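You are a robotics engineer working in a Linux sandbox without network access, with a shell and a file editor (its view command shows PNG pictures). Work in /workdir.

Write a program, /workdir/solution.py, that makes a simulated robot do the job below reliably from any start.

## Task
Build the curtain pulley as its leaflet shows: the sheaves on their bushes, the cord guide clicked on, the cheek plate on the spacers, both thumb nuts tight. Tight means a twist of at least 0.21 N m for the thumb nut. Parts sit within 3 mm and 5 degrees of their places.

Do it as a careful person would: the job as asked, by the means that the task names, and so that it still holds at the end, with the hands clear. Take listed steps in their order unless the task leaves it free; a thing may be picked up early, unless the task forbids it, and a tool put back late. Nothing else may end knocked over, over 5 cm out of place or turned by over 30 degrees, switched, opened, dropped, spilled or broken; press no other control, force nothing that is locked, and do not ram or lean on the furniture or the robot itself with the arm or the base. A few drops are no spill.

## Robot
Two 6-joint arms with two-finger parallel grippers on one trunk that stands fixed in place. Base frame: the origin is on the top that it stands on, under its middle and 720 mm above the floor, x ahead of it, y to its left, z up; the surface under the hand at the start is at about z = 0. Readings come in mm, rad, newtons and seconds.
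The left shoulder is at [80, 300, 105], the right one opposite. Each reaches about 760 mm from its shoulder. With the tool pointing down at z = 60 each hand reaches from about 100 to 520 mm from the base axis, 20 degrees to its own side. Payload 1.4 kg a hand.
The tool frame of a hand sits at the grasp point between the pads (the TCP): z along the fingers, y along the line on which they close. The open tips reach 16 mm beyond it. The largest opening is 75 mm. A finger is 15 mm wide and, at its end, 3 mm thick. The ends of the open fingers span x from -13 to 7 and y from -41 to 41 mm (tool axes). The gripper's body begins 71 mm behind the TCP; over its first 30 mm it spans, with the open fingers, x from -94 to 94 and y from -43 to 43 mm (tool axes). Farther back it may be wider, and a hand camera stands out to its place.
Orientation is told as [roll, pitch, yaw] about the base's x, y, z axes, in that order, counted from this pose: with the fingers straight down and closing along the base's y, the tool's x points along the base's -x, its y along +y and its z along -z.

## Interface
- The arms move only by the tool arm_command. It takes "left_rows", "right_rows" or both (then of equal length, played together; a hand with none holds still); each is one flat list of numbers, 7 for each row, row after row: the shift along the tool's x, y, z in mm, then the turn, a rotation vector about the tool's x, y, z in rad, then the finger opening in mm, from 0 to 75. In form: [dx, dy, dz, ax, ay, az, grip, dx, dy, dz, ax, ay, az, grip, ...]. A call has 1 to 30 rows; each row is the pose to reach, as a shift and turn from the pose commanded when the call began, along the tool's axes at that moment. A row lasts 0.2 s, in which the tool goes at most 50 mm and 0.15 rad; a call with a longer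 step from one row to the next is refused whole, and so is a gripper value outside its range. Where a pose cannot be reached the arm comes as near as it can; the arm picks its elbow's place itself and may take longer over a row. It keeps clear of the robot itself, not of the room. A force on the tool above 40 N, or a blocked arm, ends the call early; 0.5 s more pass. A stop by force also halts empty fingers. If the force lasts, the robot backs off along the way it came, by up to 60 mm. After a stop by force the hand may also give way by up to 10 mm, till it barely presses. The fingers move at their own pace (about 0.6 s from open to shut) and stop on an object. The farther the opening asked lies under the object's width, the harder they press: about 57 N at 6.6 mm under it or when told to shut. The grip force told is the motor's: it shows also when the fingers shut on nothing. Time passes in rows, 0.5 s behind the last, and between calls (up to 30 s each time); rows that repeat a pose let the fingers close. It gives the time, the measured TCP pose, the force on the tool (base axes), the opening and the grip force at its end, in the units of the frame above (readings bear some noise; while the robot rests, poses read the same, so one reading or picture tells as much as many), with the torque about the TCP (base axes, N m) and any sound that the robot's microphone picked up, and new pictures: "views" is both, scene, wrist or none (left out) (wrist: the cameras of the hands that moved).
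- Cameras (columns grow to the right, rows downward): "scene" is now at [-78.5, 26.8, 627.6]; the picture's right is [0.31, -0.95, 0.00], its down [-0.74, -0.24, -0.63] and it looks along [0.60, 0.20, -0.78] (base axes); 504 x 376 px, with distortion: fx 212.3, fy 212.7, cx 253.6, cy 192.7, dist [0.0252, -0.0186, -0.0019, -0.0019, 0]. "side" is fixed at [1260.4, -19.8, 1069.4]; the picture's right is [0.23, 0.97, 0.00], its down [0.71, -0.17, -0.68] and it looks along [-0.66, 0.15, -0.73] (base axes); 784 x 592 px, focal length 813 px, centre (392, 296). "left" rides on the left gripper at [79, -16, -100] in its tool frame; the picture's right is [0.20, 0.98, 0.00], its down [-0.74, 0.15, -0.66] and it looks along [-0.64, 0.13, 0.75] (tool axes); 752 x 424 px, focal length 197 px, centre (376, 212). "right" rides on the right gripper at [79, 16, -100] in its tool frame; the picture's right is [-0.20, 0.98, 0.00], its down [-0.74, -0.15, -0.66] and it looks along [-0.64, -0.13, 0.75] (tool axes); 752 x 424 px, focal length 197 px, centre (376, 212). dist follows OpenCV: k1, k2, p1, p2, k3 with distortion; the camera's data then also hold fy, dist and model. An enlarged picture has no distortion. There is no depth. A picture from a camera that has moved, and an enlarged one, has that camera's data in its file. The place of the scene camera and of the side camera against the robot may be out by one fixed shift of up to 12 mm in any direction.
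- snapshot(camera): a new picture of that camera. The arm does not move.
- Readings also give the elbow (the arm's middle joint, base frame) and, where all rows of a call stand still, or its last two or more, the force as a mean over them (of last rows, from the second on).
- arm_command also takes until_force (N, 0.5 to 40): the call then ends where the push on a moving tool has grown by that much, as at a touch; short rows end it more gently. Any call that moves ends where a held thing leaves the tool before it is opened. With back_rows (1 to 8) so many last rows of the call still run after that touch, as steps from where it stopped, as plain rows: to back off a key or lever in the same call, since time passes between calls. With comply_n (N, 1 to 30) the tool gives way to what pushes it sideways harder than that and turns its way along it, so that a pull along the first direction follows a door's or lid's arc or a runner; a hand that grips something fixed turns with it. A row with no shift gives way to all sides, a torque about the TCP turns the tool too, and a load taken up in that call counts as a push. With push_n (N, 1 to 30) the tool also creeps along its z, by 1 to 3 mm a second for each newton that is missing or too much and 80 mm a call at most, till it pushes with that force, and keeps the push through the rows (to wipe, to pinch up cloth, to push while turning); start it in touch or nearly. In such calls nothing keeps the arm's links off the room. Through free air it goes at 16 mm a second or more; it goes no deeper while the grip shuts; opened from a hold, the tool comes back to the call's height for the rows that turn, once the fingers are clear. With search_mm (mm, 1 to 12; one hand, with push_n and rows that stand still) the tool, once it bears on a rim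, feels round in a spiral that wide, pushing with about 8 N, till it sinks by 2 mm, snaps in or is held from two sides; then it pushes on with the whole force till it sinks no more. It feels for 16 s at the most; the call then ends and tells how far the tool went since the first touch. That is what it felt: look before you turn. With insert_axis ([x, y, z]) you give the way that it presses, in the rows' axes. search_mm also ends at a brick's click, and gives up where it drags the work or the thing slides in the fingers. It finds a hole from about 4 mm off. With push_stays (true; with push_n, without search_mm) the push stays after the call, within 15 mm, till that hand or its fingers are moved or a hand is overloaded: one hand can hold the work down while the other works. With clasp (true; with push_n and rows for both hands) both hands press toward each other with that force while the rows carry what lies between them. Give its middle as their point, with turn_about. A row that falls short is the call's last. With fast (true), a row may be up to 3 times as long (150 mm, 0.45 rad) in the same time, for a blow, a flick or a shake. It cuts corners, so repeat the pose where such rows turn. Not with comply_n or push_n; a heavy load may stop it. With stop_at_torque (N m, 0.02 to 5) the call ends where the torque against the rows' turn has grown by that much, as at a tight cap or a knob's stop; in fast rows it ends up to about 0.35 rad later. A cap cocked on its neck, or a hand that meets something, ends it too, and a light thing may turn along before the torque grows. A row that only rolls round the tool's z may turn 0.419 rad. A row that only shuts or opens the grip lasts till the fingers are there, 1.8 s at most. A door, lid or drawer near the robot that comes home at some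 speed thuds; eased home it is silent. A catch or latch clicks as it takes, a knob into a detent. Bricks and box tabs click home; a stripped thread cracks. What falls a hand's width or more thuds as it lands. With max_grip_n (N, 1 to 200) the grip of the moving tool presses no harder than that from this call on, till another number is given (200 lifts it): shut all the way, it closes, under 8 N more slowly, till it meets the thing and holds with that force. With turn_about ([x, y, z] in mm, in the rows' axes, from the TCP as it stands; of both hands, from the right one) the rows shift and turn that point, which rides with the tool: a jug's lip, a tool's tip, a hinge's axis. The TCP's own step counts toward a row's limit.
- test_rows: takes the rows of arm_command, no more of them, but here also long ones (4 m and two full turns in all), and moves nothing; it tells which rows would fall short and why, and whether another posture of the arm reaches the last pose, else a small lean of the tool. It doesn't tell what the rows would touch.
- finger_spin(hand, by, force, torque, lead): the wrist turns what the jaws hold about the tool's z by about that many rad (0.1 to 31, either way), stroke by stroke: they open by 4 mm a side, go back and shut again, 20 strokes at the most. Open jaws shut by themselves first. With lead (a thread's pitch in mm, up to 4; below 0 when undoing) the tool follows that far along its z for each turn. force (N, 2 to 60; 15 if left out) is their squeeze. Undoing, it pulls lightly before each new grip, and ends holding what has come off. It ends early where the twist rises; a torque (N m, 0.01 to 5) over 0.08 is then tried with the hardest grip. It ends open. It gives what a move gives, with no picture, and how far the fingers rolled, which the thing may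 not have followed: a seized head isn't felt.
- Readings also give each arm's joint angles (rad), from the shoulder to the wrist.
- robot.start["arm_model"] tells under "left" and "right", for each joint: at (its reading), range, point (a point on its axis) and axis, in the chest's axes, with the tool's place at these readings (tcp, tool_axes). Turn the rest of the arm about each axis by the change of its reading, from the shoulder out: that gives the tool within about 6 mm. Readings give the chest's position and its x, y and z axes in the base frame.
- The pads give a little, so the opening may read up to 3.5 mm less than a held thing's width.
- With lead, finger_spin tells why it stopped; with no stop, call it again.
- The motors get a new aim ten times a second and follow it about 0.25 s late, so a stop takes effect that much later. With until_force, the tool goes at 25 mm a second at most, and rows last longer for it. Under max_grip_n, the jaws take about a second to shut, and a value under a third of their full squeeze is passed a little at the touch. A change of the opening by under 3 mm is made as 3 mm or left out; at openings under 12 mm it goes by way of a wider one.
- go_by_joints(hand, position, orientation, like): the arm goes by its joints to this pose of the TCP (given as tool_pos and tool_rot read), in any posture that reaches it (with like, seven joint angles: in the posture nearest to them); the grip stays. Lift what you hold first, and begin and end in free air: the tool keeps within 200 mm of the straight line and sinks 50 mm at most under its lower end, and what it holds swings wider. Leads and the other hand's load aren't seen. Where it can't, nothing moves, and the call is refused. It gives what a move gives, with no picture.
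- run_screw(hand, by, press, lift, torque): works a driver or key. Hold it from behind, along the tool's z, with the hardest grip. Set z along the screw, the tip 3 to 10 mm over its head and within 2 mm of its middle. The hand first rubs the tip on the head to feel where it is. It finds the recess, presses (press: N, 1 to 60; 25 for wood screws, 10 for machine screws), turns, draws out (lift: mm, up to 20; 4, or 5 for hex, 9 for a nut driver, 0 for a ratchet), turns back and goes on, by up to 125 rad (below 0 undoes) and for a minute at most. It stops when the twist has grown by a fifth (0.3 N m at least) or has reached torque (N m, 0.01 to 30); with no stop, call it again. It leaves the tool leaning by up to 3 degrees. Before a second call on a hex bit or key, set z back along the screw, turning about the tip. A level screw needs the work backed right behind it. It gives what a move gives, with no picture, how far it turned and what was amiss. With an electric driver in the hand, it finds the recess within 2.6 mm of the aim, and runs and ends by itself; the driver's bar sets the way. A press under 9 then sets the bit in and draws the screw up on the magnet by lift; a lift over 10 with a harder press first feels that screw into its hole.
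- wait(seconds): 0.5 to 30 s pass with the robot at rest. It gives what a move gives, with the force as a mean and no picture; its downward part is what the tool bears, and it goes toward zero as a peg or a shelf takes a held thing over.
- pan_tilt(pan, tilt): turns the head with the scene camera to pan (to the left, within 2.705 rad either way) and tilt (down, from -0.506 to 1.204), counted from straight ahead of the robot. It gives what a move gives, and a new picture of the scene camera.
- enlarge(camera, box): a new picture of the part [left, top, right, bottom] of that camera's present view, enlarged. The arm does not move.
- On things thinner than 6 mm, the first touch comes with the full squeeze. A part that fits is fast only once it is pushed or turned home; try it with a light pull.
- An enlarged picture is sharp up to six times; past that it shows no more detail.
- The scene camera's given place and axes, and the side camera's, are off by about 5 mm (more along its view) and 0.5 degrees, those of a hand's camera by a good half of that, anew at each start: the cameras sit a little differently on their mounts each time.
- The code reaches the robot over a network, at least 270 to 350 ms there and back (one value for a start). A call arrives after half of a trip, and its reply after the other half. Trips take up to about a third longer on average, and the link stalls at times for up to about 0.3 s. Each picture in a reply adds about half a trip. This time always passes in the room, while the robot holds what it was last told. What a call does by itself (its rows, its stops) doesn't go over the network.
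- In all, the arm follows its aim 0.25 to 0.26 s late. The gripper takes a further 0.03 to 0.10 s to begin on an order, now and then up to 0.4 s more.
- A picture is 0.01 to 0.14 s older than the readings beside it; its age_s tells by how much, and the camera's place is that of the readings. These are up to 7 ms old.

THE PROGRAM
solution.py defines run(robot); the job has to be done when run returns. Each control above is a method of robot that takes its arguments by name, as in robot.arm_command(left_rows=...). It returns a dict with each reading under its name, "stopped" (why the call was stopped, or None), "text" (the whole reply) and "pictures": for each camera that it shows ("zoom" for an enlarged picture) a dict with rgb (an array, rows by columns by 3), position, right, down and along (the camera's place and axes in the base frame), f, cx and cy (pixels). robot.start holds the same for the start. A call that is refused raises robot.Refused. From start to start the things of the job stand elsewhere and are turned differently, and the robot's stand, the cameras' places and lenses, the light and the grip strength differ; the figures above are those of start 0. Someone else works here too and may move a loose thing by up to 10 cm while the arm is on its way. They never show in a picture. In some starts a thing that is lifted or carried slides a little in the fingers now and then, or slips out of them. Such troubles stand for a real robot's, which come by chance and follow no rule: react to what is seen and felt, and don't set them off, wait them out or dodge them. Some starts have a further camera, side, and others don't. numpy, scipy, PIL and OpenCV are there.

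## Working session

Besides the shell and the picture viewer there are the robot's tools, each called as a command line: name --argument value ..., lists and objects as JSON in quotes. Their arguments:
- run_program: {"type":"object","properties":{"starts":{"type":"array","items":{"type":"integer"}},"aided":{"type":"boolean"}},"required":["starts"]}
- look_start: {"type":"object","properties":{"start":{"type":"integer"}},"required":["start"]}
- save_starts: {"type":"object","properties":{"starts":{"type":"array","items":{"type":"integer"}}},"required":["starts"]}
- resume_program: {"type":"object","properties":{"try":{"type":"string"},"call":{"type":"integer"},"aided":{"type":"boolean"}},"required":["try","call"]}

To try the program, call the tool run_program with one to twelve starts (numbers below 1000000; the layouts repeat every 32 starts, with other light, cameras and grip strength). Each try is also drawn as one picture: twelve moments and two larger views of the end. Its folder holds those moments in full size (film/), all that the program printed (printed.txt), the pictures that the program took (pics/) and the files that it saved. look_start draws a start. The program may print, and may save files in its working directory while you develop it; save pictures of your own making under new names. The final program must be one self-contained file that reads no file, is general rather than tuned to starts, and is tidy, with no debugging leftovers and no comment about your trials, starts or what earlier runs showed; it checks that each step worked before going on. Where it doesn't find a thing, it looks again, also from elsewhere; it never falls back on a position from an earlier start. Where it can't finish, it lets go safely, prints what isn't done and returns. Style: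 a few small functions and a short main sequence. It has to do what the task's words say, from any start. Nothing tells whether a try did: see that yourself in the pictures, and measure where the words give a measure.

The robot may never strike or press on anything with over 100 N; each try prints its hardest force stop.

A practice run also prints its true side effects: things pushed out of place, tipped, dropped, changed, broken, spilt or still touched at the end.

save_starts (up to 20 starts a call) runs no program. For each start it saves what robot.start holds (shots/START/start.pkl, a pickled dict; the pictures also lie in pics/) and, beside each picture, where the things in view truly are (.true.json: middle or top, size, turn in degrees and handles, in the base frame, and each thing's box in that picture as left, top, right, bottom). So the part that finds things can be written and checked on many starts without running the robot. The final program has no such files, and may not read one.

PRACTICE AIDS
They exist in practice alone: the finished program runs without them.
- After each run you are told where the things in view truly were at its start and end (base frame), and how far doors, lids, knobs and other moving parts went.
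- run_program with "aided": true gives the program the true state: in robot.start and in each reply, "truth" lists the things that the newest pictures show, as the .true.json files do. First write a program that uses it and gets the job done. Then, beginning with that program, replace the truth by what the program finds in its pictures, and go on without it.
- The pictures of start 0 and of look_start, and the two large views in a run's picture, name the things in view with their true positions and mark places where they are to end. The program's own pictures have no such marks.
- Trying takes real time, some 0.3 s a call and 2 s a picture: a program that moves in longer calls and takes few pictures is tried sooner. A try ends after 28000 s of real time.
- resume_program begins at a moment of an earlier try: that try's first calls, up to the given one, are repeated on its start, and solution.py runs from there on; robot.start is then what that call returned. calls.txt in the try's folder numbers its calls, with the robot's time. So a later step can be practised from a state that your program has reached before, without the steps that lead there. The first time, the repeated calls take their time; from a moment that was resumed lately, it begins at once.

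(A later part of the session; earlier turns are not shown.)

```bash
cd /workdir && wc -l src/*.py && cat dev/mk.sh dev/ts.sh dev/tr.sh
```

```text
   59 src/a_base.py
   36 src/b_kin.py
  219 src/c_vision.py
   73 src/d_things.py
   99 src/e_find.py
  122 src/f_arm.py
  195 src/g_plan.py
   88 src/h_work.py
  246 src/i_hands.py
   28 src/x_collect.py
   36 src/x_collect2.py
   21 src/x_collect3.py
   44 src/x_devarm.py
   22 src/x_jit.py
  129 src/x_log.py
   21 src/x_main1.py
   21 src/x_stiff.py
   21 src/x_survey.py
   38 src/x_t1.py
   26 src/x_t2.py
   28 src/x_t3.py
   23 src/x_t4.py
 1595 total
#!/bin/bash
# dev/mk.sh MAIN [CHECKPOINT_FILE] : all modules + logging + a dev main ; dev/mk.sh : the final program
cd /workdir; M=$(ls src/[a-w]_*.py)
if [ -n "$1" ]; then cat $M src/x_log.py src/$1.py > solution.py; if [ -n "$2" ]; then echo "CK='$(cat $2)'" >> solution.py; else echo "CK=None" >> solution.py; fi; else cat $M > solution.py; fi
python3 -m py_compile solution.py && wc -l solution.py; rm -rf __pycache__
#!/bin/bash
# very compact trace: one line per part
/workdir/dev/tr.sh "$1" " fit \| move \| grip \| push \|let_go\|pick" | sed 's/^ *[0-9.]* //; s/ tilt \[\([^ ]*\) \([^ ]*\)[^]]*\]/|\1,\2/; s/sight //; s/CHECKPOINT/\nCK/; s/(.*)//; s/ yaw.*tilt/ t/; s/STOPPED.*push on.*/STOP/; s/\.\([] |,]\)/\1/g' | tr '\n' ' ' | sed 's/ CK/\nCK/g; s/  */ /g; s/\([0-9]\.[0-9]\)[0-9]*/\1/g'; echo
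#!/bin/bash
# compact trace of the newest run (or $1); $2 = grep -v pattern
d=${1:-$(ls -d /workdir/runs/*/ | tail -1)}
cut -c1-190 $d/trace.txt | sed 's/  */ /g; s/ wheel//; s/ {}//; s/\[ /[/g; s/\.0,/,/g; s/\.0\]/]/g' | grep -v "${2:-XXXX}"; tail -5 $d/printed.txt
```

```bash
cd /workdir && cat src/a_base.py src/b_kin.py src/c_vision.py
```

```text
import collections
import copy
import functools
import itertools

import cv2
import numpy as np
from scipy.optimize import least_squares
from scipy.spatial import ConvexHull
from scipy.spatial.transform import Rotation

EX, EY, EZ = np.eye(3)
DOWN = np.diag([-1.0, 1.0, -1.0])


def turn(vector):
    return cv2.Rodrigues(np.asarray(vector, float))[0]


def turn_of(matrix):
    return Rotation.from_matrix(matrix[:3, :3]).as_rotvec()


def pose(place=(0, 0, 0), axes=np.eye(3)):
    T = np.eye(4)
    T[:3, :3], T[:3, 3] = axes, place
    return T


def inv(T):
    return pose(-T[:3, :3].T @ T[:3, 3], T[:3, :3].T)


def apply(T, points):
    return np.asarray(points, float) @ T[:3, :3].T + T[:3, 3]


def shifted(T, shift):
    return pose(T[:3, 3] + shift, T[:3, :3])


def norm(v):
    return np.linalg.norm(v, axis=-1)


def unit(v):
    return v / np.maximum(norm(v), 1e-9)[..., None]


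def blend(A, B, s):
    return pose(A[:3, 3] + s * (B[:3, 3] - A[:3, 3]), A[:3, :3] @ turn(s * turn_of(inv(A) @ B)))


def yawed(angle, place=(0, 0, 0)):
    return pose(place, turn(EZ * angle))


def heading(T):
    return np.arctan2(T[1, 0], T[0, 0])


SHOULDER, UPPER, FORE, FORE_BEND, WRIST, HAND, CRANK = (20.0, 105.0), 264.0, 252.2, 0.240, 73.9, 166.4, 44.2
LIMITS = np.array([[-2.5, 2.5], [-1.53, 2.05], [0.3, 3.05], [-1.53, 1.53], [-1.53, 1.53], [-2.05, 2.05]])
AXES, STIFFNESS = (EZ, EY, EY, EY, EX, EZ), np.array([80, 80, 80, 20, 20, 20]) * 1000.0


def links(side, q):
    """Poses of the six links and, last, of the tool, for joint angles in this program's own convention."""
    steps = [((60, 300 * side, 0), EZ * q[0]), ((SHOULDER[0], 0, SHOULDER[1]), EY * q[1]),
             ((0, 0, UPPER), EY * (q[2] - FORE_BEND)), ((0, 0, FORE), EY * (q[3] + FORE_BEND)),
             ((0, 0, WRIST), EX * q[4]), ((0, 0, 0), EZ * q[5]), ((CRANK, 0, HAND), (0, 0, 0))]
    chain = [np.eye(4)]
    for place, vector in steps:
        chain.append(chain[-1] @ pose(place, turn(vector)))
    return chain[1:]


def joints(side, T):
    """Joint angles that put the tool at T; beyond the arm's length, those of the stretched arm."""
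    w = apply(T, (-CRANK, 0, -HAND)) - (60, 300 * side, 0)
    yaw = np.arctan2(w[1], w[0])
    R = turn(-EZ * yaw) @ T[:3, :3]
    pitch, lean = np.arctan2(R[0, 2], R[2, 2]) % (2 * np.pi), -np.arcsin(np.clip(R[1, 2], -1, 1))
    roll = np.arctan2(R[1, 0], R[1, 1])
    x, z = np.hypot(w[0], w[1]) - SHOULDER[0] - WRIST * np.sin(pitch), w[2] - SHOULDER[1] - WRIST * np.cos(pitch)
    cosine = (x * x + z * z - UPPER ** 2 - FORE ** 2) / (2 * UPPER * FORE)
    bend = np.arccos(np.clip(cosine, -1, 1))
    shoulder = np.arctan2(x, z) - np.arctan2(FORE * np.sin(bend), UPPER + FORE * np.cos(bend))
    return np.array([yaw, shoulder, bend + FORE_BEND, pitch - shoulder - bend - FORE_BEND, lean, roll])


def give(side, q, force):
    """How far the soft joints have to be told beyond q for the tool to push with a force."""
    *chain, tool = links(side, q)
    return np.array([L[:3, :3] @ axis @ np.cross(tool[:3, 3] - L[:3, 3], force) for L, axis in zip(chain, AXES)]) / STIFFNESS


class Shape:
    """A rigid thing: turned bodies along its z, boxes, drawn lines such as rims, and rods and hulls without edges."""

    def __init__(self, turned=(), boxes=(), lines=(), rods=(), hulls=(), step=1.5):
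        self.rods, self.sides, lines = list(rods), [], list(lines)
        hulls = list(hulls) + [corners(*box) for box in boxes]
        self.hulls = [np.unique(ConvexHull(hull).equations.round(6), axis=0) for hull in hulls]
        for (x, y), profile in turned:
            lines += [circle((x, y, z), r) for r, z in profile]
            for (r0, z0), (r1, z1) in zip(profile, profile[1:]):
                if z1 > z0:
                    self.rods.append((x, y, min(r0, r1), z0, z1))
                if z1 > z0 and r0 == r1:
                    self.sides += [(x, y, z, r0) for z in np.arange(z0 + step / 2, z1, step)]
        for (x0, y0, z0), (x1, y1, z1) in boxes:
            ring = [(x0, y0), (x1, y0), (x1, y1), (x0, y1), (x0, y0)]
            lines += [[(x, y, z) for x, y in ring] for z in (z0, z1)]
            lines += [[(x, y, z0), (x, y, z1)] for x, y in ring[:4]]
        points, ways = [], []
        for line in lines:
            for a, b in zip(np.array(line, float), np.array(line, float)[1:]):
                n = int(norm(b - a) / (2 * step)) + 1
                points += [a + (b - a) * (k + 0.5) / n for k in range(n)]
                ways += [unit(b - a)] * n
        self.points, self.ways, self.sides = np.reshape(points, (-1, 3)), np.reshape(ways, (-1, 3)), np.reshape(self.sides, (-1, 4))
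        self.radius = max(norm(p) for p in itertools.chain(points, *hulls, [(x, y, z) for x, y, _, _, z in self.rods]))

    def edges(self, eye):
        """Points and directions of all edges, with the limbs of the round bodies as seen from eye."""
        toward = eye[:2] - self.sides[:, :2]
        angle, spread = np.arctan2(toward[:, 1], toward[:, 0]), np.arccos(np.minimum(self.sides[:, 3] / norm(toward), 1))
        limbs = [self.sides[:, :3] + self.sides[:, 3:] * np.c_[np.cos(a), np.sin(a), 0 * a]
                 for a in (angle + spread, angle - spread)]
        return np.vstack([self.points] + limbs), np.vstack([self.ways, np.tile(EZ, (2 * len(angle), 1))])

    def hides(self, points, eye, grow=-0.12):
        """Which points lie behind or within this shape, seen from eye."""
        ray = eye - points
        ray[np.abs(ray) < 1e-6] = 1e-6
        hidden = np.zeros(len(points), bool)
        for faces in self.hulls:
            rate = ray @ faces[:, :3].T + 1e-9
            cut = (grow - points @ faces[:, :3].T - faces[:, 3]) / rate
            hidden |= np.where(rate < 0, cut, 0).max(1, initial=0) < np.where(rate > 0, cut, 1).min(1, initial=1)
        flat = (ray[:, :2] ** 2).sum(1)
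        for x, y, r, z0, z1 in self.rods:
            a, b = (z0 - grow - points[:, 2]) / ray[:, 2], (z1 + grow - points[:, 2]) / ray[:, 2]
            first, last = np.maximum(np.minimum(a, b), 0), np.minimum(np.maximum(a, b), 1)
            off = points[:, :2] - (x, y)
            nearest = np.clip(-(off * ray[:, :2]).sum(1) / flat, first, last)
            hidden |= (first < last) & (norm(off + nearest[:, None] * ray[:, :2]) < r + grow)
        return hidden

    def distance(self, points):
        """How far each point lies outside this shape, at least."""
        x, y, r, z0, z1 = np.reshape(self.rods, (-1, 5, 1)).transpose(1, 0, 2)
        rods = np.maximum(np.hypot(points[:, 0] - x, points[:, 1] - y) - r, np.maximum(z0 - points[:, 2], points[:, 2] - z1))
        return np.vstack([rods] + [(points @ faces[:, :3].T + faces[:, 3]).max(1) for faces in self.hulls]).min(0)


def corners(low, high):
    return list(itertools.product(*zip(low, high)))


def circle(centre, radius, u=EX, v=EY):
    n = int(np.clip(radius * 4, 24, 80))
    angle = np.linspace(0, 2 * np.pi, n + 1)[:, None]
    return np.array(centre) + (u * np.cos(angle) + v * np.sin(angle)) * radius / np.cos(np.pi / n)


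class View:
    """A picture without distortion and the pose of its camera."""

    def __init__(self, picture, camera=None):
        self.rgb, self.f, self.centre = picture["rgb"], picture["f"], np.array([picture["cx"], picture["cy"]]) - 0.5
        self.told = pose(picture["position"], np.c_[picture["right"], picture["down"], picture["along"]])
        self.camera = self.told if camera is None else camera
        self.image = cv2.GaussianBlur(np.sqrt(self.rgb.astype(np.float32) + 8) * 22, (0, 0), 0.7)
        self.size = np.array(self.rgb.shape[1::-1])

    def around(self, place, radius):
        """The part of the picture that shows a ball around a place."""
        middle, half = self.project(place), radius * self.f / max(apply(inv(self.camera), place)[2], 20) * 1.3 + 12
        low = np.clip(middle - half, 0, self.size - 24).astype(int)
        high = np.clip(middle + half, low + 24, self.size).astype(int)
        part = copy.copy(self)
        part.rgb, part.image = self.rgb[low[1]:high[1], low[0]:high[0]], self.image[low[1]:high[1], low[0]:high[0]]
        part.centre, part.size = self.centre - low, high - low
        return part

    def project(self, points):
        p = apply(inv(self.camera), points)
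        return p[..., :2] / np.maximum(p[..., 2:], 1e-3) * self.f + self.centre

    def ray(self, pixels):
        p = (np.asarray(pixels, float) - self.centre) / self.f
        return np.concatenate([p, np.ones_like(p[..., :1])], -1) @ self.camera[:3, :3].T

    def on_level(self, pixels, z):
        ray = self.ray(pixels)
        return self.camera[:3, 3] + ray * (z - self.camera[2, 3]) / ray[..., 2:]

    def within(self, pixels, border=2):
        return np.all((pixels > border) & (pixels < self.size - 1 - border), -1)

    def sample(self, pixels, image=None):
        p = np.asarray(pixels, np.float32).reshape(len(pixels), -1, 2)
        values = cv2.remap(self.image if image is None else image, p, None, cv2.INTER_LINEAR, None, cv2.BORDER_REPLICATE)
        return values.reshape(np.shape(pixels)[:-1] + (-1,))

    def outline(self, shape, T, others=()):
        """The edge points of a shape at T that this view shows: their places, pixels and normals in the picture."""
        eye = self.camera[:3, 3]
        points, ways = shape.edges(apply(inv(T), eye))
        seen = ~shape.hides(points, apply(inv(T), eye))
        points, ways = apply(T, points[seen]), ways[seen] @ T[:3, :3].T
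        seen = self.within(self.project(points))
        for other, U in others:
            seen &= ~other.hides(apply(inv(U), points), apply(inv(U), eye), 0.3)
        pixels = self.project(points[seen])
        way = unit(self.project(points[seen] + 0.1 * ways[seen]) - pixels)
        return points[seen], pixels, np.c_[-way[:, 1], way[:, 0]]

    def edge_offsets(self, pixels, normals, reach):
        """How far along each normal the likeliest edge lies, and how clear it is from 0 to 1."""
        step = max(0.5, reach / 16)
        offsets = np.arange(-reach - 2 * step, reach + 2.1 * step, step)
        line = pixels[:, None] + offsets[:, None] * normals[:, None]
        way = np.c_[normals[:, 1], -normals[:, 0]][:, None]
        profile = sum(self.sample(line + s * way) for s in (-1.5, 0, 1.5)) / 3
        slope = norm(profile[:, 2:] - profile[:, :-2]) / (2 * step) / np.sqrt(3)
        before, here, after = slope[:, :-2], slope[:, 1:-1], slope[:, 2:]
        clear = here / (here + 6) * (here >= before) * (here > after)
        k = np.argmax(clear * np.exp(-0.7 * (offsets[2:-2] / reach) ** 2), 1)
        before, here, after, clear = (a[np.arange(len(k)), k] for a in (before, here, after, clear))
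        between = 0.5 * (before - after) / np.minimum(before - 2 * here + after, -1e-6)
        return offsets[2:-2][k] + np.clip(between, -1, 1) * step, clear


def refine(views, shape, T, spread, others=(), reach=4.0, axes=np.eye(3)):
    """Fit a shape to the edges in the views. Returns its pose and the share of its outline that lies on edges.

    spread: how far the pose may lie from T, as three shifts and three turns in the given axes.
    """
    prior, scaled = T, np.kron(np.eye(2), T[:3, :3].T @ axes) / spread
    stiff = scaled @ scaled.T
    for shrink in (1, 1, 0.6, 0.35, 0.2, 0.1, 0, 0):
        rows, gaps, weights, widths = [], [], [], []
        for view in views:
            points, pixels, normals = view.outline(shape, T, others)
            if len(points) < 8:
                continue
            scale = view.f / norm(points - view.camera[:3, 3]).mean()
            width = max(2.0, reach * shrink * scale)
            gap, clear = view.edge_offsets(pixels, normals, width)
            slope = np.stack([((view.project(points + 0.01 * axis) - pixels) * normals).sum(1) * 100
                              for axis in T[:3, :3].T], 1)
            rows.append(np.c_[slope, np.cross(apply(inv(T), points), slope)])
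            gaps.append(gap)
            weights.append(clear)
            widths.append(np.full(len(gap), width))
        if not rows:
            return T, 0.0
        J, gap, clear, width = (np.concatenate(a) for a in (rows, gaps, weights, widths))
        back = inv(T) @ prior
        change = np.zeros(6)
        for narrow in (0.6, 0.4, 0.3, 0.3):
            weight = clear ** 2 / (1 + ((gap - J @ change) / (narrow * width)) ** 2) ** 2 / (0.5 * width) ** 2
            pull = J.T @ (gap * weight) + stiff @ np.r_[back[:3, 3], turn_of(back)]
            change = np.linalg.solve(J.T @ (J * weight[:, None]) + stiff, pull)
        T = T @ pose(change[:3], turn(change[3:]))
    return T, float(np.mean((np.abs(gap - J @ change) < 1.2) * np.minimum(clear * 2, 1)))


def edge_maps(view, shrink):
    """How clear an edge is at each place of the shrunken picture, for each of twelve directions of its normal."""
    small = cv2.GaussianBlur(cv2.resize(view.image, None, fx=1 / shrink, fy=1 / shrink, interpolation=cv2.INTER_AREA), (0, 0), 0.6)
    gx, gy = cv2.Sobel(small, -1, 1, 0) / 8, cv2.Sobel(small, -1, 0, 1) / 8
    xx, yy, xy = (gx * gx).mean(2), (gy * gy).mean(2), (gx * gy).mean(2)
    strength, angle = np.sqrt(xx + yy), 0.5 * np.arctan2(2 * xy, xx - yy)
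    maps = []
    for k in range(12):
        clear = strength / (strength + 8) * np.cos(angle - k * np.pi / 12) ** 8
        maps.append(cv2.GaussianBlur(clear - cv2.blur(clear, (7, 7)) * 0.7, (0, 0), 0.7).astype(np.float32))
    return maps


def seek(view, shape, guesses, radius, others=(), level=False, keep=3):
    """The poses, best first, at which a shape's outline matches the picture within radius of the guesses.

    The shape is shifted across the line of sight, or with level, at its height.
    """
    eye, start = view.camera[:3, 3], guesses[0][:3, 3]
    scale = view.f / max(apply(inv(view.camera), start)[2], 20)
    extent = np.ptp(shape.points, axis=0).max()
    shrink = max(1.0, scale * max(0.6, extent / 150))
    maps, reach = edge_maps(view, shrink), int(radius * scale / shrink) + 1
    maps = [np.pad(m, reach + 1) for m in maps]
    falloff = 1 - 0.25 * (np.mgrid[-reach:reach + 1, -reach:reach + 1] ** 2).sum(0) / reach ** 2
    found = []
    for T in guesses:
        _, pixels, normals = view.outline(shape, T, others)
        if len(pixels) < 12:
            continue
        every = len(pixels) // 250 + 1
        cells = np.rint((pixels[::every] + 0.5) / shrink - 0.5).astype(int) + 1
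        kinds = np.rint(np.arctan2(normals[::every, 1], normals[::every, 0]) * 12 / np.pi).astype(int) % 12
        score = sum(maps[k][v:v + 2 * reach + 1, u:u + 2 * reach + 1] for k, (u, v) in zip(kinds, cells))
        score = score * falloff / len(cells)
        for _ in range(keep):
            v, u = np.unravel_index(np.argmax(score), score.shape)
            middle = apply(T, shape.points.mean(0))
            pixel = view.project(middle) + (np.array([u, v]) - reach) * shrink
            place = view.on_level(pixel, middle[2]) if level else eye + unit(view.ray(pixel)) * norm(middle - eye)
            found.append((score[v, u], shifted(T, place - middle)))
            score[max(v - 3, 0):v + 4, max(u - 3, 0):u + 4] = -1
    return [T for _, T in sorted(found, key=lambda f: -f[0])[:keep]]
```

```bash
cd /workdir && cat src/d_things.py src/e_find.py src/f_arm.py
```

```text
def star(z):
    angle = np.linspace(0, 2 * np.pi, 73)
    radius = 13.87 + 1.71 * np.cos(6 * angle)
    return np.c_[radius * np.cos(angle), radius * np.sin(angle), np.full(73, z)]


def resting(height, *ways, about=EY):
    """The ways in which a part may rest, each given by its tilt in degrees, its middle's height, its width and tips."""
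    return [Rest(pose((0, 0, z), turn(about * np.radians(tilt))) @ pose((0, 0, -height / 2)), width, tips)
            for tilt, z, width, tips in ways]


# width: what the fingers meet; tips: how far over the ground the fingertips hold it.
Rest = collections.namedtuple("Rest", "T width tips")
# period: the turn about its z after which a part looks the same, 0 if round; rests: the upright one first.
Kind = collections.namedtuple("Kind", "name shape colour size period rests")
# place: where the part's underside ends up on the frame; entry: the height at which it meets its pins.
Seat = collections.namedtuple("Seat", "kind place entry")

STUDS, AXLES, PEGS, DECK = 92.0, 41.0, (42.0, -53.0), 8.0
THREAD, TIGHT = 7.0, 0.42  # mm of thread under a nut that is dropped on; N m to which it is turned
FRAME = Shape(
    [((s * x, y), [(r, DECK), (r, top - bevel), (r - 1, top)]) for s in (-1, 1)
     for x, y, r, top, bevel in ((STUDS, 0, 4, 58, 2), (AXLES, 0, 5, 40, 1), (*PEGS, 3, 22, 1))],
    [((-109.7, -67.8, 2), (109.7, 66, 7.8)), ((-109.7, 60.1, 7.8), (109.7, 66, 41.6))])
LEAN = pose(axes=turn(EX * np.radians(62)))
LEAFLET = Shape(
    lines=[apply(LEAN, [(u, v, 0) for u, v in outline + outline[:1]]) for outline in (
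        [(-210, 3), (210, 3), (210, 300), (-210, 300)], [(45, 13), (157, 13), (157, 83), (45, 83)],
        [(-124, 91), (-44, 66), (-44, 50), (-68, 14), (-159, 43), (-130, 70)])],
    hulls=[[(x, y, z) for x in (-210, 210) for y, z in ((0, 0), (141, 265), (146, 265), (5, 0))],
           [(x, y, z) for x in (-140, 140) for y, z in ((5, 0), (112, 200), (193, 0))],
           corners((-210, 5, 0), (210, 193, 3))], step=3)
REST = Shape(hulls=[corners((s * 60, -27.5, 0), (s * 77.5, 27.5, 16)) for s in (-1, 1)])
MAST = Shape(rods=[(0, 0, 45, 0, 110), (0, 0, 22, 110, 700)])
SHEAVE = Shape([((0, 0), [(28.5, 0.55), (28.5, 3.45)]), ((0, 0), [(28.5, 14.5), (28.5, 17.4), (27.9, 18)])],
               lines=[circle((0, 0, 18), 10.35)], rods=[(0, 0, 22, 1, 17)], step=0.8)
BUSH = Kind("bush", Shape([((0, 0), [(13, 0.5), (13, 2.6)]), ((0, 0), [(9, 3), (9, 23.4)])],
                          lines=[circle((0, 0, z), 5.5) for z in (0.5, 23.4)], step=0.6),
            "bronze", (26, 18, 24), 0, resting(24, (0, 12, 18, 8), (79, 11, 18, 3), (180, 12, 26, 12)))
RED = Kind("red sheave", SHEAVE, "red", (57, 57, 18), 0, resting(18, (0, 9, 57, 0.5)))
WHITE = RED._replace(name="white sheave", colour="pale")
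SPACER = Kind("spacer", Shape([((0, 0), [(8.45, 0), (9, 0.6), (9, 23.4), (8.45, 24)])],
                              lines=[circle((0, 0, z), 5.05) for z in (0, 24)], step=0.6),
              "pale", (18, 18, 24), 0, resting(24, (0, 12, 18, 7), (90, 9, 18, 3)))
GUIDE = Kind("cord guide", Shape(
    boxes=[((-52, -8.9, 0.1), (52, 8.9, 21.9))],
    lines=[circle((x, y, 11), 4.1, EX, EZ) for x in (-13, 13) for y in (-8.9, 8.9)]
    + [circle((x, 0, z), 3.6) for x in (-PEGS[0], PEGS[0]) for z in (0.1, 21.9)], step=0.8),
    "blue", (104, 18, 22), np.pi, resting(22, (0, 11, 18, 6), (90, 9, 22, 9), about=EX))
PLATE = Kind("cheek plate", Shape(
    boxes=[((-110, -18.9, 0), (110, 18.9, 6))],
    lines=[circle((s * x, 0, z), r) for s in (-1, 1) for x, r in ((AXLES, 6), (STUDS, 4.95)) for z in (0, 6)]),
    "pale", (220, 38, 6), np.pi, resting(6, (0, 3, 38, -4)))
NUT = Kind("thumb nut", Shape([((0, 0), [(8.5, 0.2), (8.5, 6)])], lines=[star(6.4), star(17.6)]
                              + [circle((0, 0, z), 4.7) for z in (0.2, 17.6)], rods=[(0, 0, 13.2, 6.4, 17.6)], step=0.6),
           "yellow", (31, 28, 18), np.pi / 3, resting(18, (0, 9, 30, 4), (90, 14.5, 30, 5), (180, 9, 30, 2)))
STEPS = ([Seat(BUSH, (x, 0, DECK), 40) for x in (-AXLES, AXLES)]
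         + [Seat(kind, (x, 0, 11), 32) for kind, x in ((RED, -AXLES), (WHITE, AXLES))]
         + [Seat(SPACER, (x, 0, DECK), 58) for x in (-STUDS, STUDS)]
         + [Seat(GUIDE, (0, PEGS[1], DECK), 22), Seat(PLATE, (0, 0, 32), 58)]
         + [Seat(NUT, (x, 0, 38), 58) for x in (-STUDS, STUDS)])


def is_bar(kind):
    return kind.period == np.pi


def spun(kind, T):
    """The looks that a round part with lobes may have at a pose."""
    return [T @ yawed(a) for a in np.linspace(0, kind.period, 8, endpoint=False)] if kind is NUT else [T]


FLAT, LOOSE = [15, 15, 15, 0.01, 0.01, 0.1], [30, 30, 30, 0.1, 0.1, 0.1]


def stitch(tiles):
    """One picture from enlarged parts of the same view."""
    f = np.mean([t["f"] for t in tiles])
    corners = np.array([(np.array([(0, 0), t["rgb"].shape[1::-1]]) - (t["cx"], t["cy"])) * f / t["f"] for t in tiles])
    low = corners[:, 0].min(0)
    size = tuple((corners[:, 1].max(0) - low).astype(int))
    total, weights = np.zeros(size[::-1] + (3,), np.float32), np.full(size[::-1], 1e-3, np.float32)
    for tile, (corner, _) in zip(tiles, corners):
        k = f / tile["f"]
        move = np.c_[np.eye(2) * k, corner - low + (k - 1) / 2]
        ramps = [np.minimum(np.arange(n), np.arange(n)[::-1]) for n in tile["rgb"].shape[:2]]
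        weight = cv2.warpAffine(np.minimum.outer(*ramps).astype(np.float32), move, size)
        total += cv2.warpAffine(tile["rgb"], move, size, flags=cv2.INTER_CUBIC) * weight[..., None]
        weights += weight
    return dict(tiles[0], rgb=(total / weights[..., None] + 0.5).astype(np.uint8), f=f, cx=-low[0], cy=-low[1])


def colour_masks(view):
    """Where the picture has each of the parts' colours, judged against the wood of the top."""
    logs = np.log(cv2.GaussianBlur(view.rgb, (0, 0), 0.8).astype(np.float32) + 10)
    tones = np.dstack([logs[..., 0] - logs[..., 1], logs[..., 2] - logs[..., 1], logs.mean(2)])
    some = tones[::5, ::5].reshape(-1, 3)
    warmth = some[:, 0] - some[:, 1]
    wood = np.median(some[warmth > 0.6 * np.percentile(warmth, 90)], 0)
    red, blue, light = np.moveaxis(tones - wood, 2, 0)
    plain = (blue > 0.14) & (blue < 0.45) & (red < -0.06)
    return {"red": (red > 0.35) & (blue > -0.05), "blue": (blue > 0.5) & (red < -0.25),
            "yellow": (blue < -0.2) & (red < 0.15), "bronze": (blue < -0.22) & (red > 0.02),
            "pale": plain & (light > -0.05), "dark": plain & (light < -0.05)}


def blobs(view, mask, height, width, count, others=()):
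    """The places at a height where a patch of that width stands out from its surroundings in a mask."""
    step = max(1.5, width / 10)
    grid = np.stack(np.meshgrid(np.arange(-120, 880, step), np.arange(-720, 720, step), [height]), -1)[:, :, 0]
    pixels = view.project(grid)
    plan = view.sample(pixels, mask.astype(np.float32))[..., 0] * view.within(pixels)
    score = cv2.GaussianBlur(plan, (0, 0), 0.35 * width / step) - cv2.GaussianBlur(plan, (0, 0), 0.9 * width / step)
    span = int(width / step) | 1
    peaks = (score == cv2.dilate(score, np.ones((span, span)))) & (score > 0.03)
    places = grid[peaks][np.argsort(-score[peaks])]
    for other, U in others:
        places = places[~other.hides(apply(inv(U), places), apply(inv(U), view.camera[:3, 3]), 2)]
    return places[:count]


def best_fit(view, shape, guesses, radius, spread=FLAT, others=(), level=True, reach=2.5, keep=3, axes=np.eye(3)):
    """The pose near the guesses at which a shape fits best, and its score."""
    middle = apply(guesses[0], shape.points.mean(0))
    part = view.around(middle, radius + norm(shape.points - shape.points.mean(0)).max())
    fits = [refine([part], shape, T, spread, others, reach, axes) for T in seek(part, shape, guesses, radius, others, level, keep)]
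    return max(fits, key=lambda fit: fit[1], default=(guesses[0], 0.0))


def find_frame(view, masks):
    fits = [best_fit(view, FRAME, [yawed(a, place * (1, 1, 0)) for a in np.radians(np.arange(0, 360, 4))], 50, reach=4)
            for place in blobs(view, masks["dark"], DECK, 130, 3)]
    T, score = max(fits, key=lambda fit: fit[1], default=(None, 0))
    return T if score > 0.6 else None


def find_leaflet(view, masks):
    fits = []
    for place in blobs(view, masks["pale"], 130, 250, 4):
        facing = np.arctan2(place[1], place[0]) - np.pi / 2
        guesses = [yawed(facing + a, place * (1, 1, 0)) @ pose((x, -70, 0))
                   for x in (0, -110, 110) for a in np.radians(np.arange(-75, 76, 3))]
        fits.append(best_fit(view, LEAFLET, guesses, 90, [30, 30, 5, 0.01, 0.01, 0.1], reach=12, keep=5))
    T, score = max(fits, key=lambda fit: fit[1], default=(None, 0))
    return T, score


def find_parts(view, masks, kind, others, fallen=False):
    """Poses and scores, best first, of the parts of a kind that stand, or with fallen, that lie any way."""
    found = []
    top = apply(kind.rests[0], kind.shape.points)[:, 2].max()
    for place in blobs(view, masks[kind.colour], top, kind.size[1], 12 if kind.colour == "pale" else 5, others):
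        if any(norm(T[:2, 3] - place[:2]) < kind.size[0] / 2 and score > 0.75 for T, score in found):
            continue
        fits = []
        for rest in kind.rests if fallen else kind.rests[:1]:
            period = kind.period if abs(rest[2, 2]) > 0.99 else 2 * np.pi
            angles = np.arange(0, period + 0.01, min(0.2, 12 / kind.size[0]))
            guesses = [yawed(a, place * (1, 1, 0)) @ rest for a in angles]
            spread = np.r_[[5] * 3, np.maximum(np.abs(rest[2, :3]) * 0.2, 0.01)]
            fits.append(best_fit(view, kind.shape, guesses, 0.45 * kind.size[0] + 8, spread, others, keep=2))
        T, score = max(fits, key=lambda fit: fit[1])
        hull = np.zeros(view.size[::-1], np.uint8)
        cv2.fillConvexPoly(hull, cv2.convexHull(view.project(apply(T, kind.shape.points)).astype(np.int32)), 1)
        if masks[kind.colour][hull > 0].sum() > 0.15 * hull.sum():
            found.append((T, score))
    found.sort(key=lambda fit: -fit[1])
    return [(T, score) for k, (T, score) in enumerate(found)
            if all(norm(T[:2, 3] - U[:2, 3]) > kind.size[1] * 0.8 for U, _ in found[:k])]


OPEN = 75.0
FINGER = np.array([(-62, -61, 28), (-12.9, -26.5, 7.8), (15.2, -7.7, 3.1)])  # z, back edge's x and thickness
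ARM_BALLS = ([(1, 0, 0, z, 48) for z in np.linspace(40, UPPER, 6)]
             + [(2, -58 * s, 0, FORE - 238 * s, 46) for s in np.linspace(0, 1, 7)]
             + [(3, 0, 0, 70, 40), (3, -45, 0, 70, 40), (5, 0, 0, 35, 37), (5, 0, 0, 62, 37)]
             + [(6, x, y, -84, 20) for x in (-78, -55, -32, -10) for y in (-28, 0, 28)])


@functools.lru_cache(None)
def hand_shape(gap):
    """The gripper at an opening, in the tool's frame."""
    lines, hulls = [], [corners((-94, -45, -130), (6, 45, -62))]
    for flip in ((1, 1, 1), (1, -1, 1)):
        slices = [corners((back, 0, z), (5.6, thickness, z)) for z, back, thickness in FINGER]
        edges = [(5.2, 3.2, 14.4), (5.7, 7.75, -12.9), (5.9, 22.9, -49)], [(5.2, 0.2, 15.3), (-7.7, 0, 14), (-46, 0, -41)]
        lines += [(edge + EY * gap / 2) * flip for edge in edges]
        hulls += [(a + b + EY * gap / 2) * flip for a, b in zip(slices, slices[1:])]
    return Shape(lines=lines, hulls=hulls, step=0.5)


@functools.lru_cache(None)
def body_balls(side, gap):
    """Balls that fill an arm, each as its link, its place on that link and its radius."""
    balls = ARM_BALLS + [(6, 79 - 16 * k, (3 * k - 16) * side, -100 - 5 * k, 10 if k else 19) for k in range(5)]
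    for z in (13.7, 10, 5, -1, -8, -16, -26, -38, -52):
        back, r = np.interp(z, FINGER[:, 0], FINGER[:, 1]), np.interp(z, FINGER[:, 0], FINGER[:, 2]) / 2
        balls += [(6, x, s * (gap / 2 + r), z, r) for s in (-1, 1) for x in np.linspace(back + r, 5.6 - r, 4)]
    return np.array(balls)


class Arm:
    """An arm with its hand camera. Poses are true ones: errors holds how they differ from the readings."""

    def __init__(self, robot, name):
        self.robot, self.name, self.side = robot, name, 1 if name == "left" else -1
        self.reply, self.lens = robot.start, View(robot.start["pictures"][name])
        self.told_mount = self.mount = inv(self.reading()) @ self.lens.told
        self.errors, self.tuned = np.zeros(18), False
        self.aim, self.gap, self.load, self.heard = self.reading(), OPEN, None, ""

    def value(self, name):
        return np.array(self.reply[f"{self.name}_{name}"])

    def reading(self):
        return pose(self.value("tool_pos"), Rotation.from_euler("xyz", self.value("tool_rot")).as_matrix() @ DOWN)

    def angles(self):
        return joints(self.side, self.reading())

    def offsets(self, errors):
        """The errors as joint offsets, a move of the arm's foot and a move of the tool."""
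        foot = pose((60, 300 * self.side, 0))
        return (errors[:6], foot @ pose(errors[6:9], turn(errors[9:12])) @ inv(foot),
                pose(errors[12:15], turn(errors[15:])))

    def chain(self, q, errors=None):
        bias, foot, tip = self.offsets(self.errors if errors is None else errors)
        chain = foot @ np.array(links(self.side, q + bias))
        chain[-1] = chain[-1] @ tip
        return chain

    def tool(self):
        return self.chain(self.angles())[-1]

    def solve(self, T):
        bias, foot, tip = self.offsets(self.errors)
        return joints(self.side, inv(foot) @ T @ inv(tip)) - bias

    def follow(self, path, pace=1.0, touching=False, **options):
        """Go through a list of joint angles, by straight lines of the tool. Returns why the arm stopped, if it did.

        The way is counted from where the tool is, or with touching, from where it was last told to be, so that the
        soft arm pushes by as much as the goal lies beyond what it touches.
        """
        poses = [self.aim if touching else self.reading()]
        for q in path:
            A, B = poses[-1], links(self.side, q)[-1]
            count = int(max(norm(B[:3, 3] - A[:3, 3]) / 45, norm(turn_of(inv(A) @ B)) / 0.135) / pace) + 1
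            poses += [blend(A, B, (k + 1) / count) for k in range(count)]
        for first in range(1, len(poses), 30):
            steps = [inv(poses[first - 1]) @ T for T in poses[first:first + 30]]
            rows = [float(x) for D in steps for x in (*D[:3, 3], *turn_of(D), self.gap)]
            self.reply = self.robot.arm_command(**{f"{self.name}_rows": rows}, **options)
            self.heard += self.reply["text"]
            if self.reply["stopped"]:
                self.aim = self.reading()
                return self.reply["stopped"]
        self.aim = poses[-1]
        return None

    def push(self, *poses, force=0, pace=0.1, **options):
        """Go through poses in touch with something, and bear down with a force besides."""
        path = [self.solve(T) for T in poses]
        return self.follow([q + give(self.side, q, -EZ * force) for q in path], pace, True, **options)

    def move(self, T, within=None, **options):
        """Move straight to a pose; with within, go on correcting until the tool is that near."""
        for _ in range(4):
            stopped = self.follow([self.solve(T)], **options)
            if stopped or within is None or norm(self.tool()[:3, 3] - T[:3, 3]) < within:
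                break
        return stopped

    def grip(self, gap):
        self.gap = float(min(gap, OPEN))
        self.follow([joints(self.side, self.aim)] * 2, touching=True)
        return self.value("finger_gap")

    def hand(self):
        """The gripper's shape and pose as it hides things."""
        return hand_shape(round(float(self.value("finger_gap")), 1)), self.tool()

    def look(self, place, radius):
        """An enlarged view from the hand's camera of a ball around a place."""
        self.lens.camera = self.tool() @ self.mount
        reach = radius * self.lens.f / norm(place - self.lens.camera[:3, 3])
        half = self.lens.size / 2 * np.clip(reach * 2 / self.lens.size[1], 1 / 6, 1)
        middle = np.clip(self.lens.project(place), half, self.lens.size - half)
        box = [int(a) for a in (*(middle - half), *(middle + half))]
        return View(self.robot.enlarge(camera=self.name, box=box)["pictures"]["zoom"], self.lens.camera)
```

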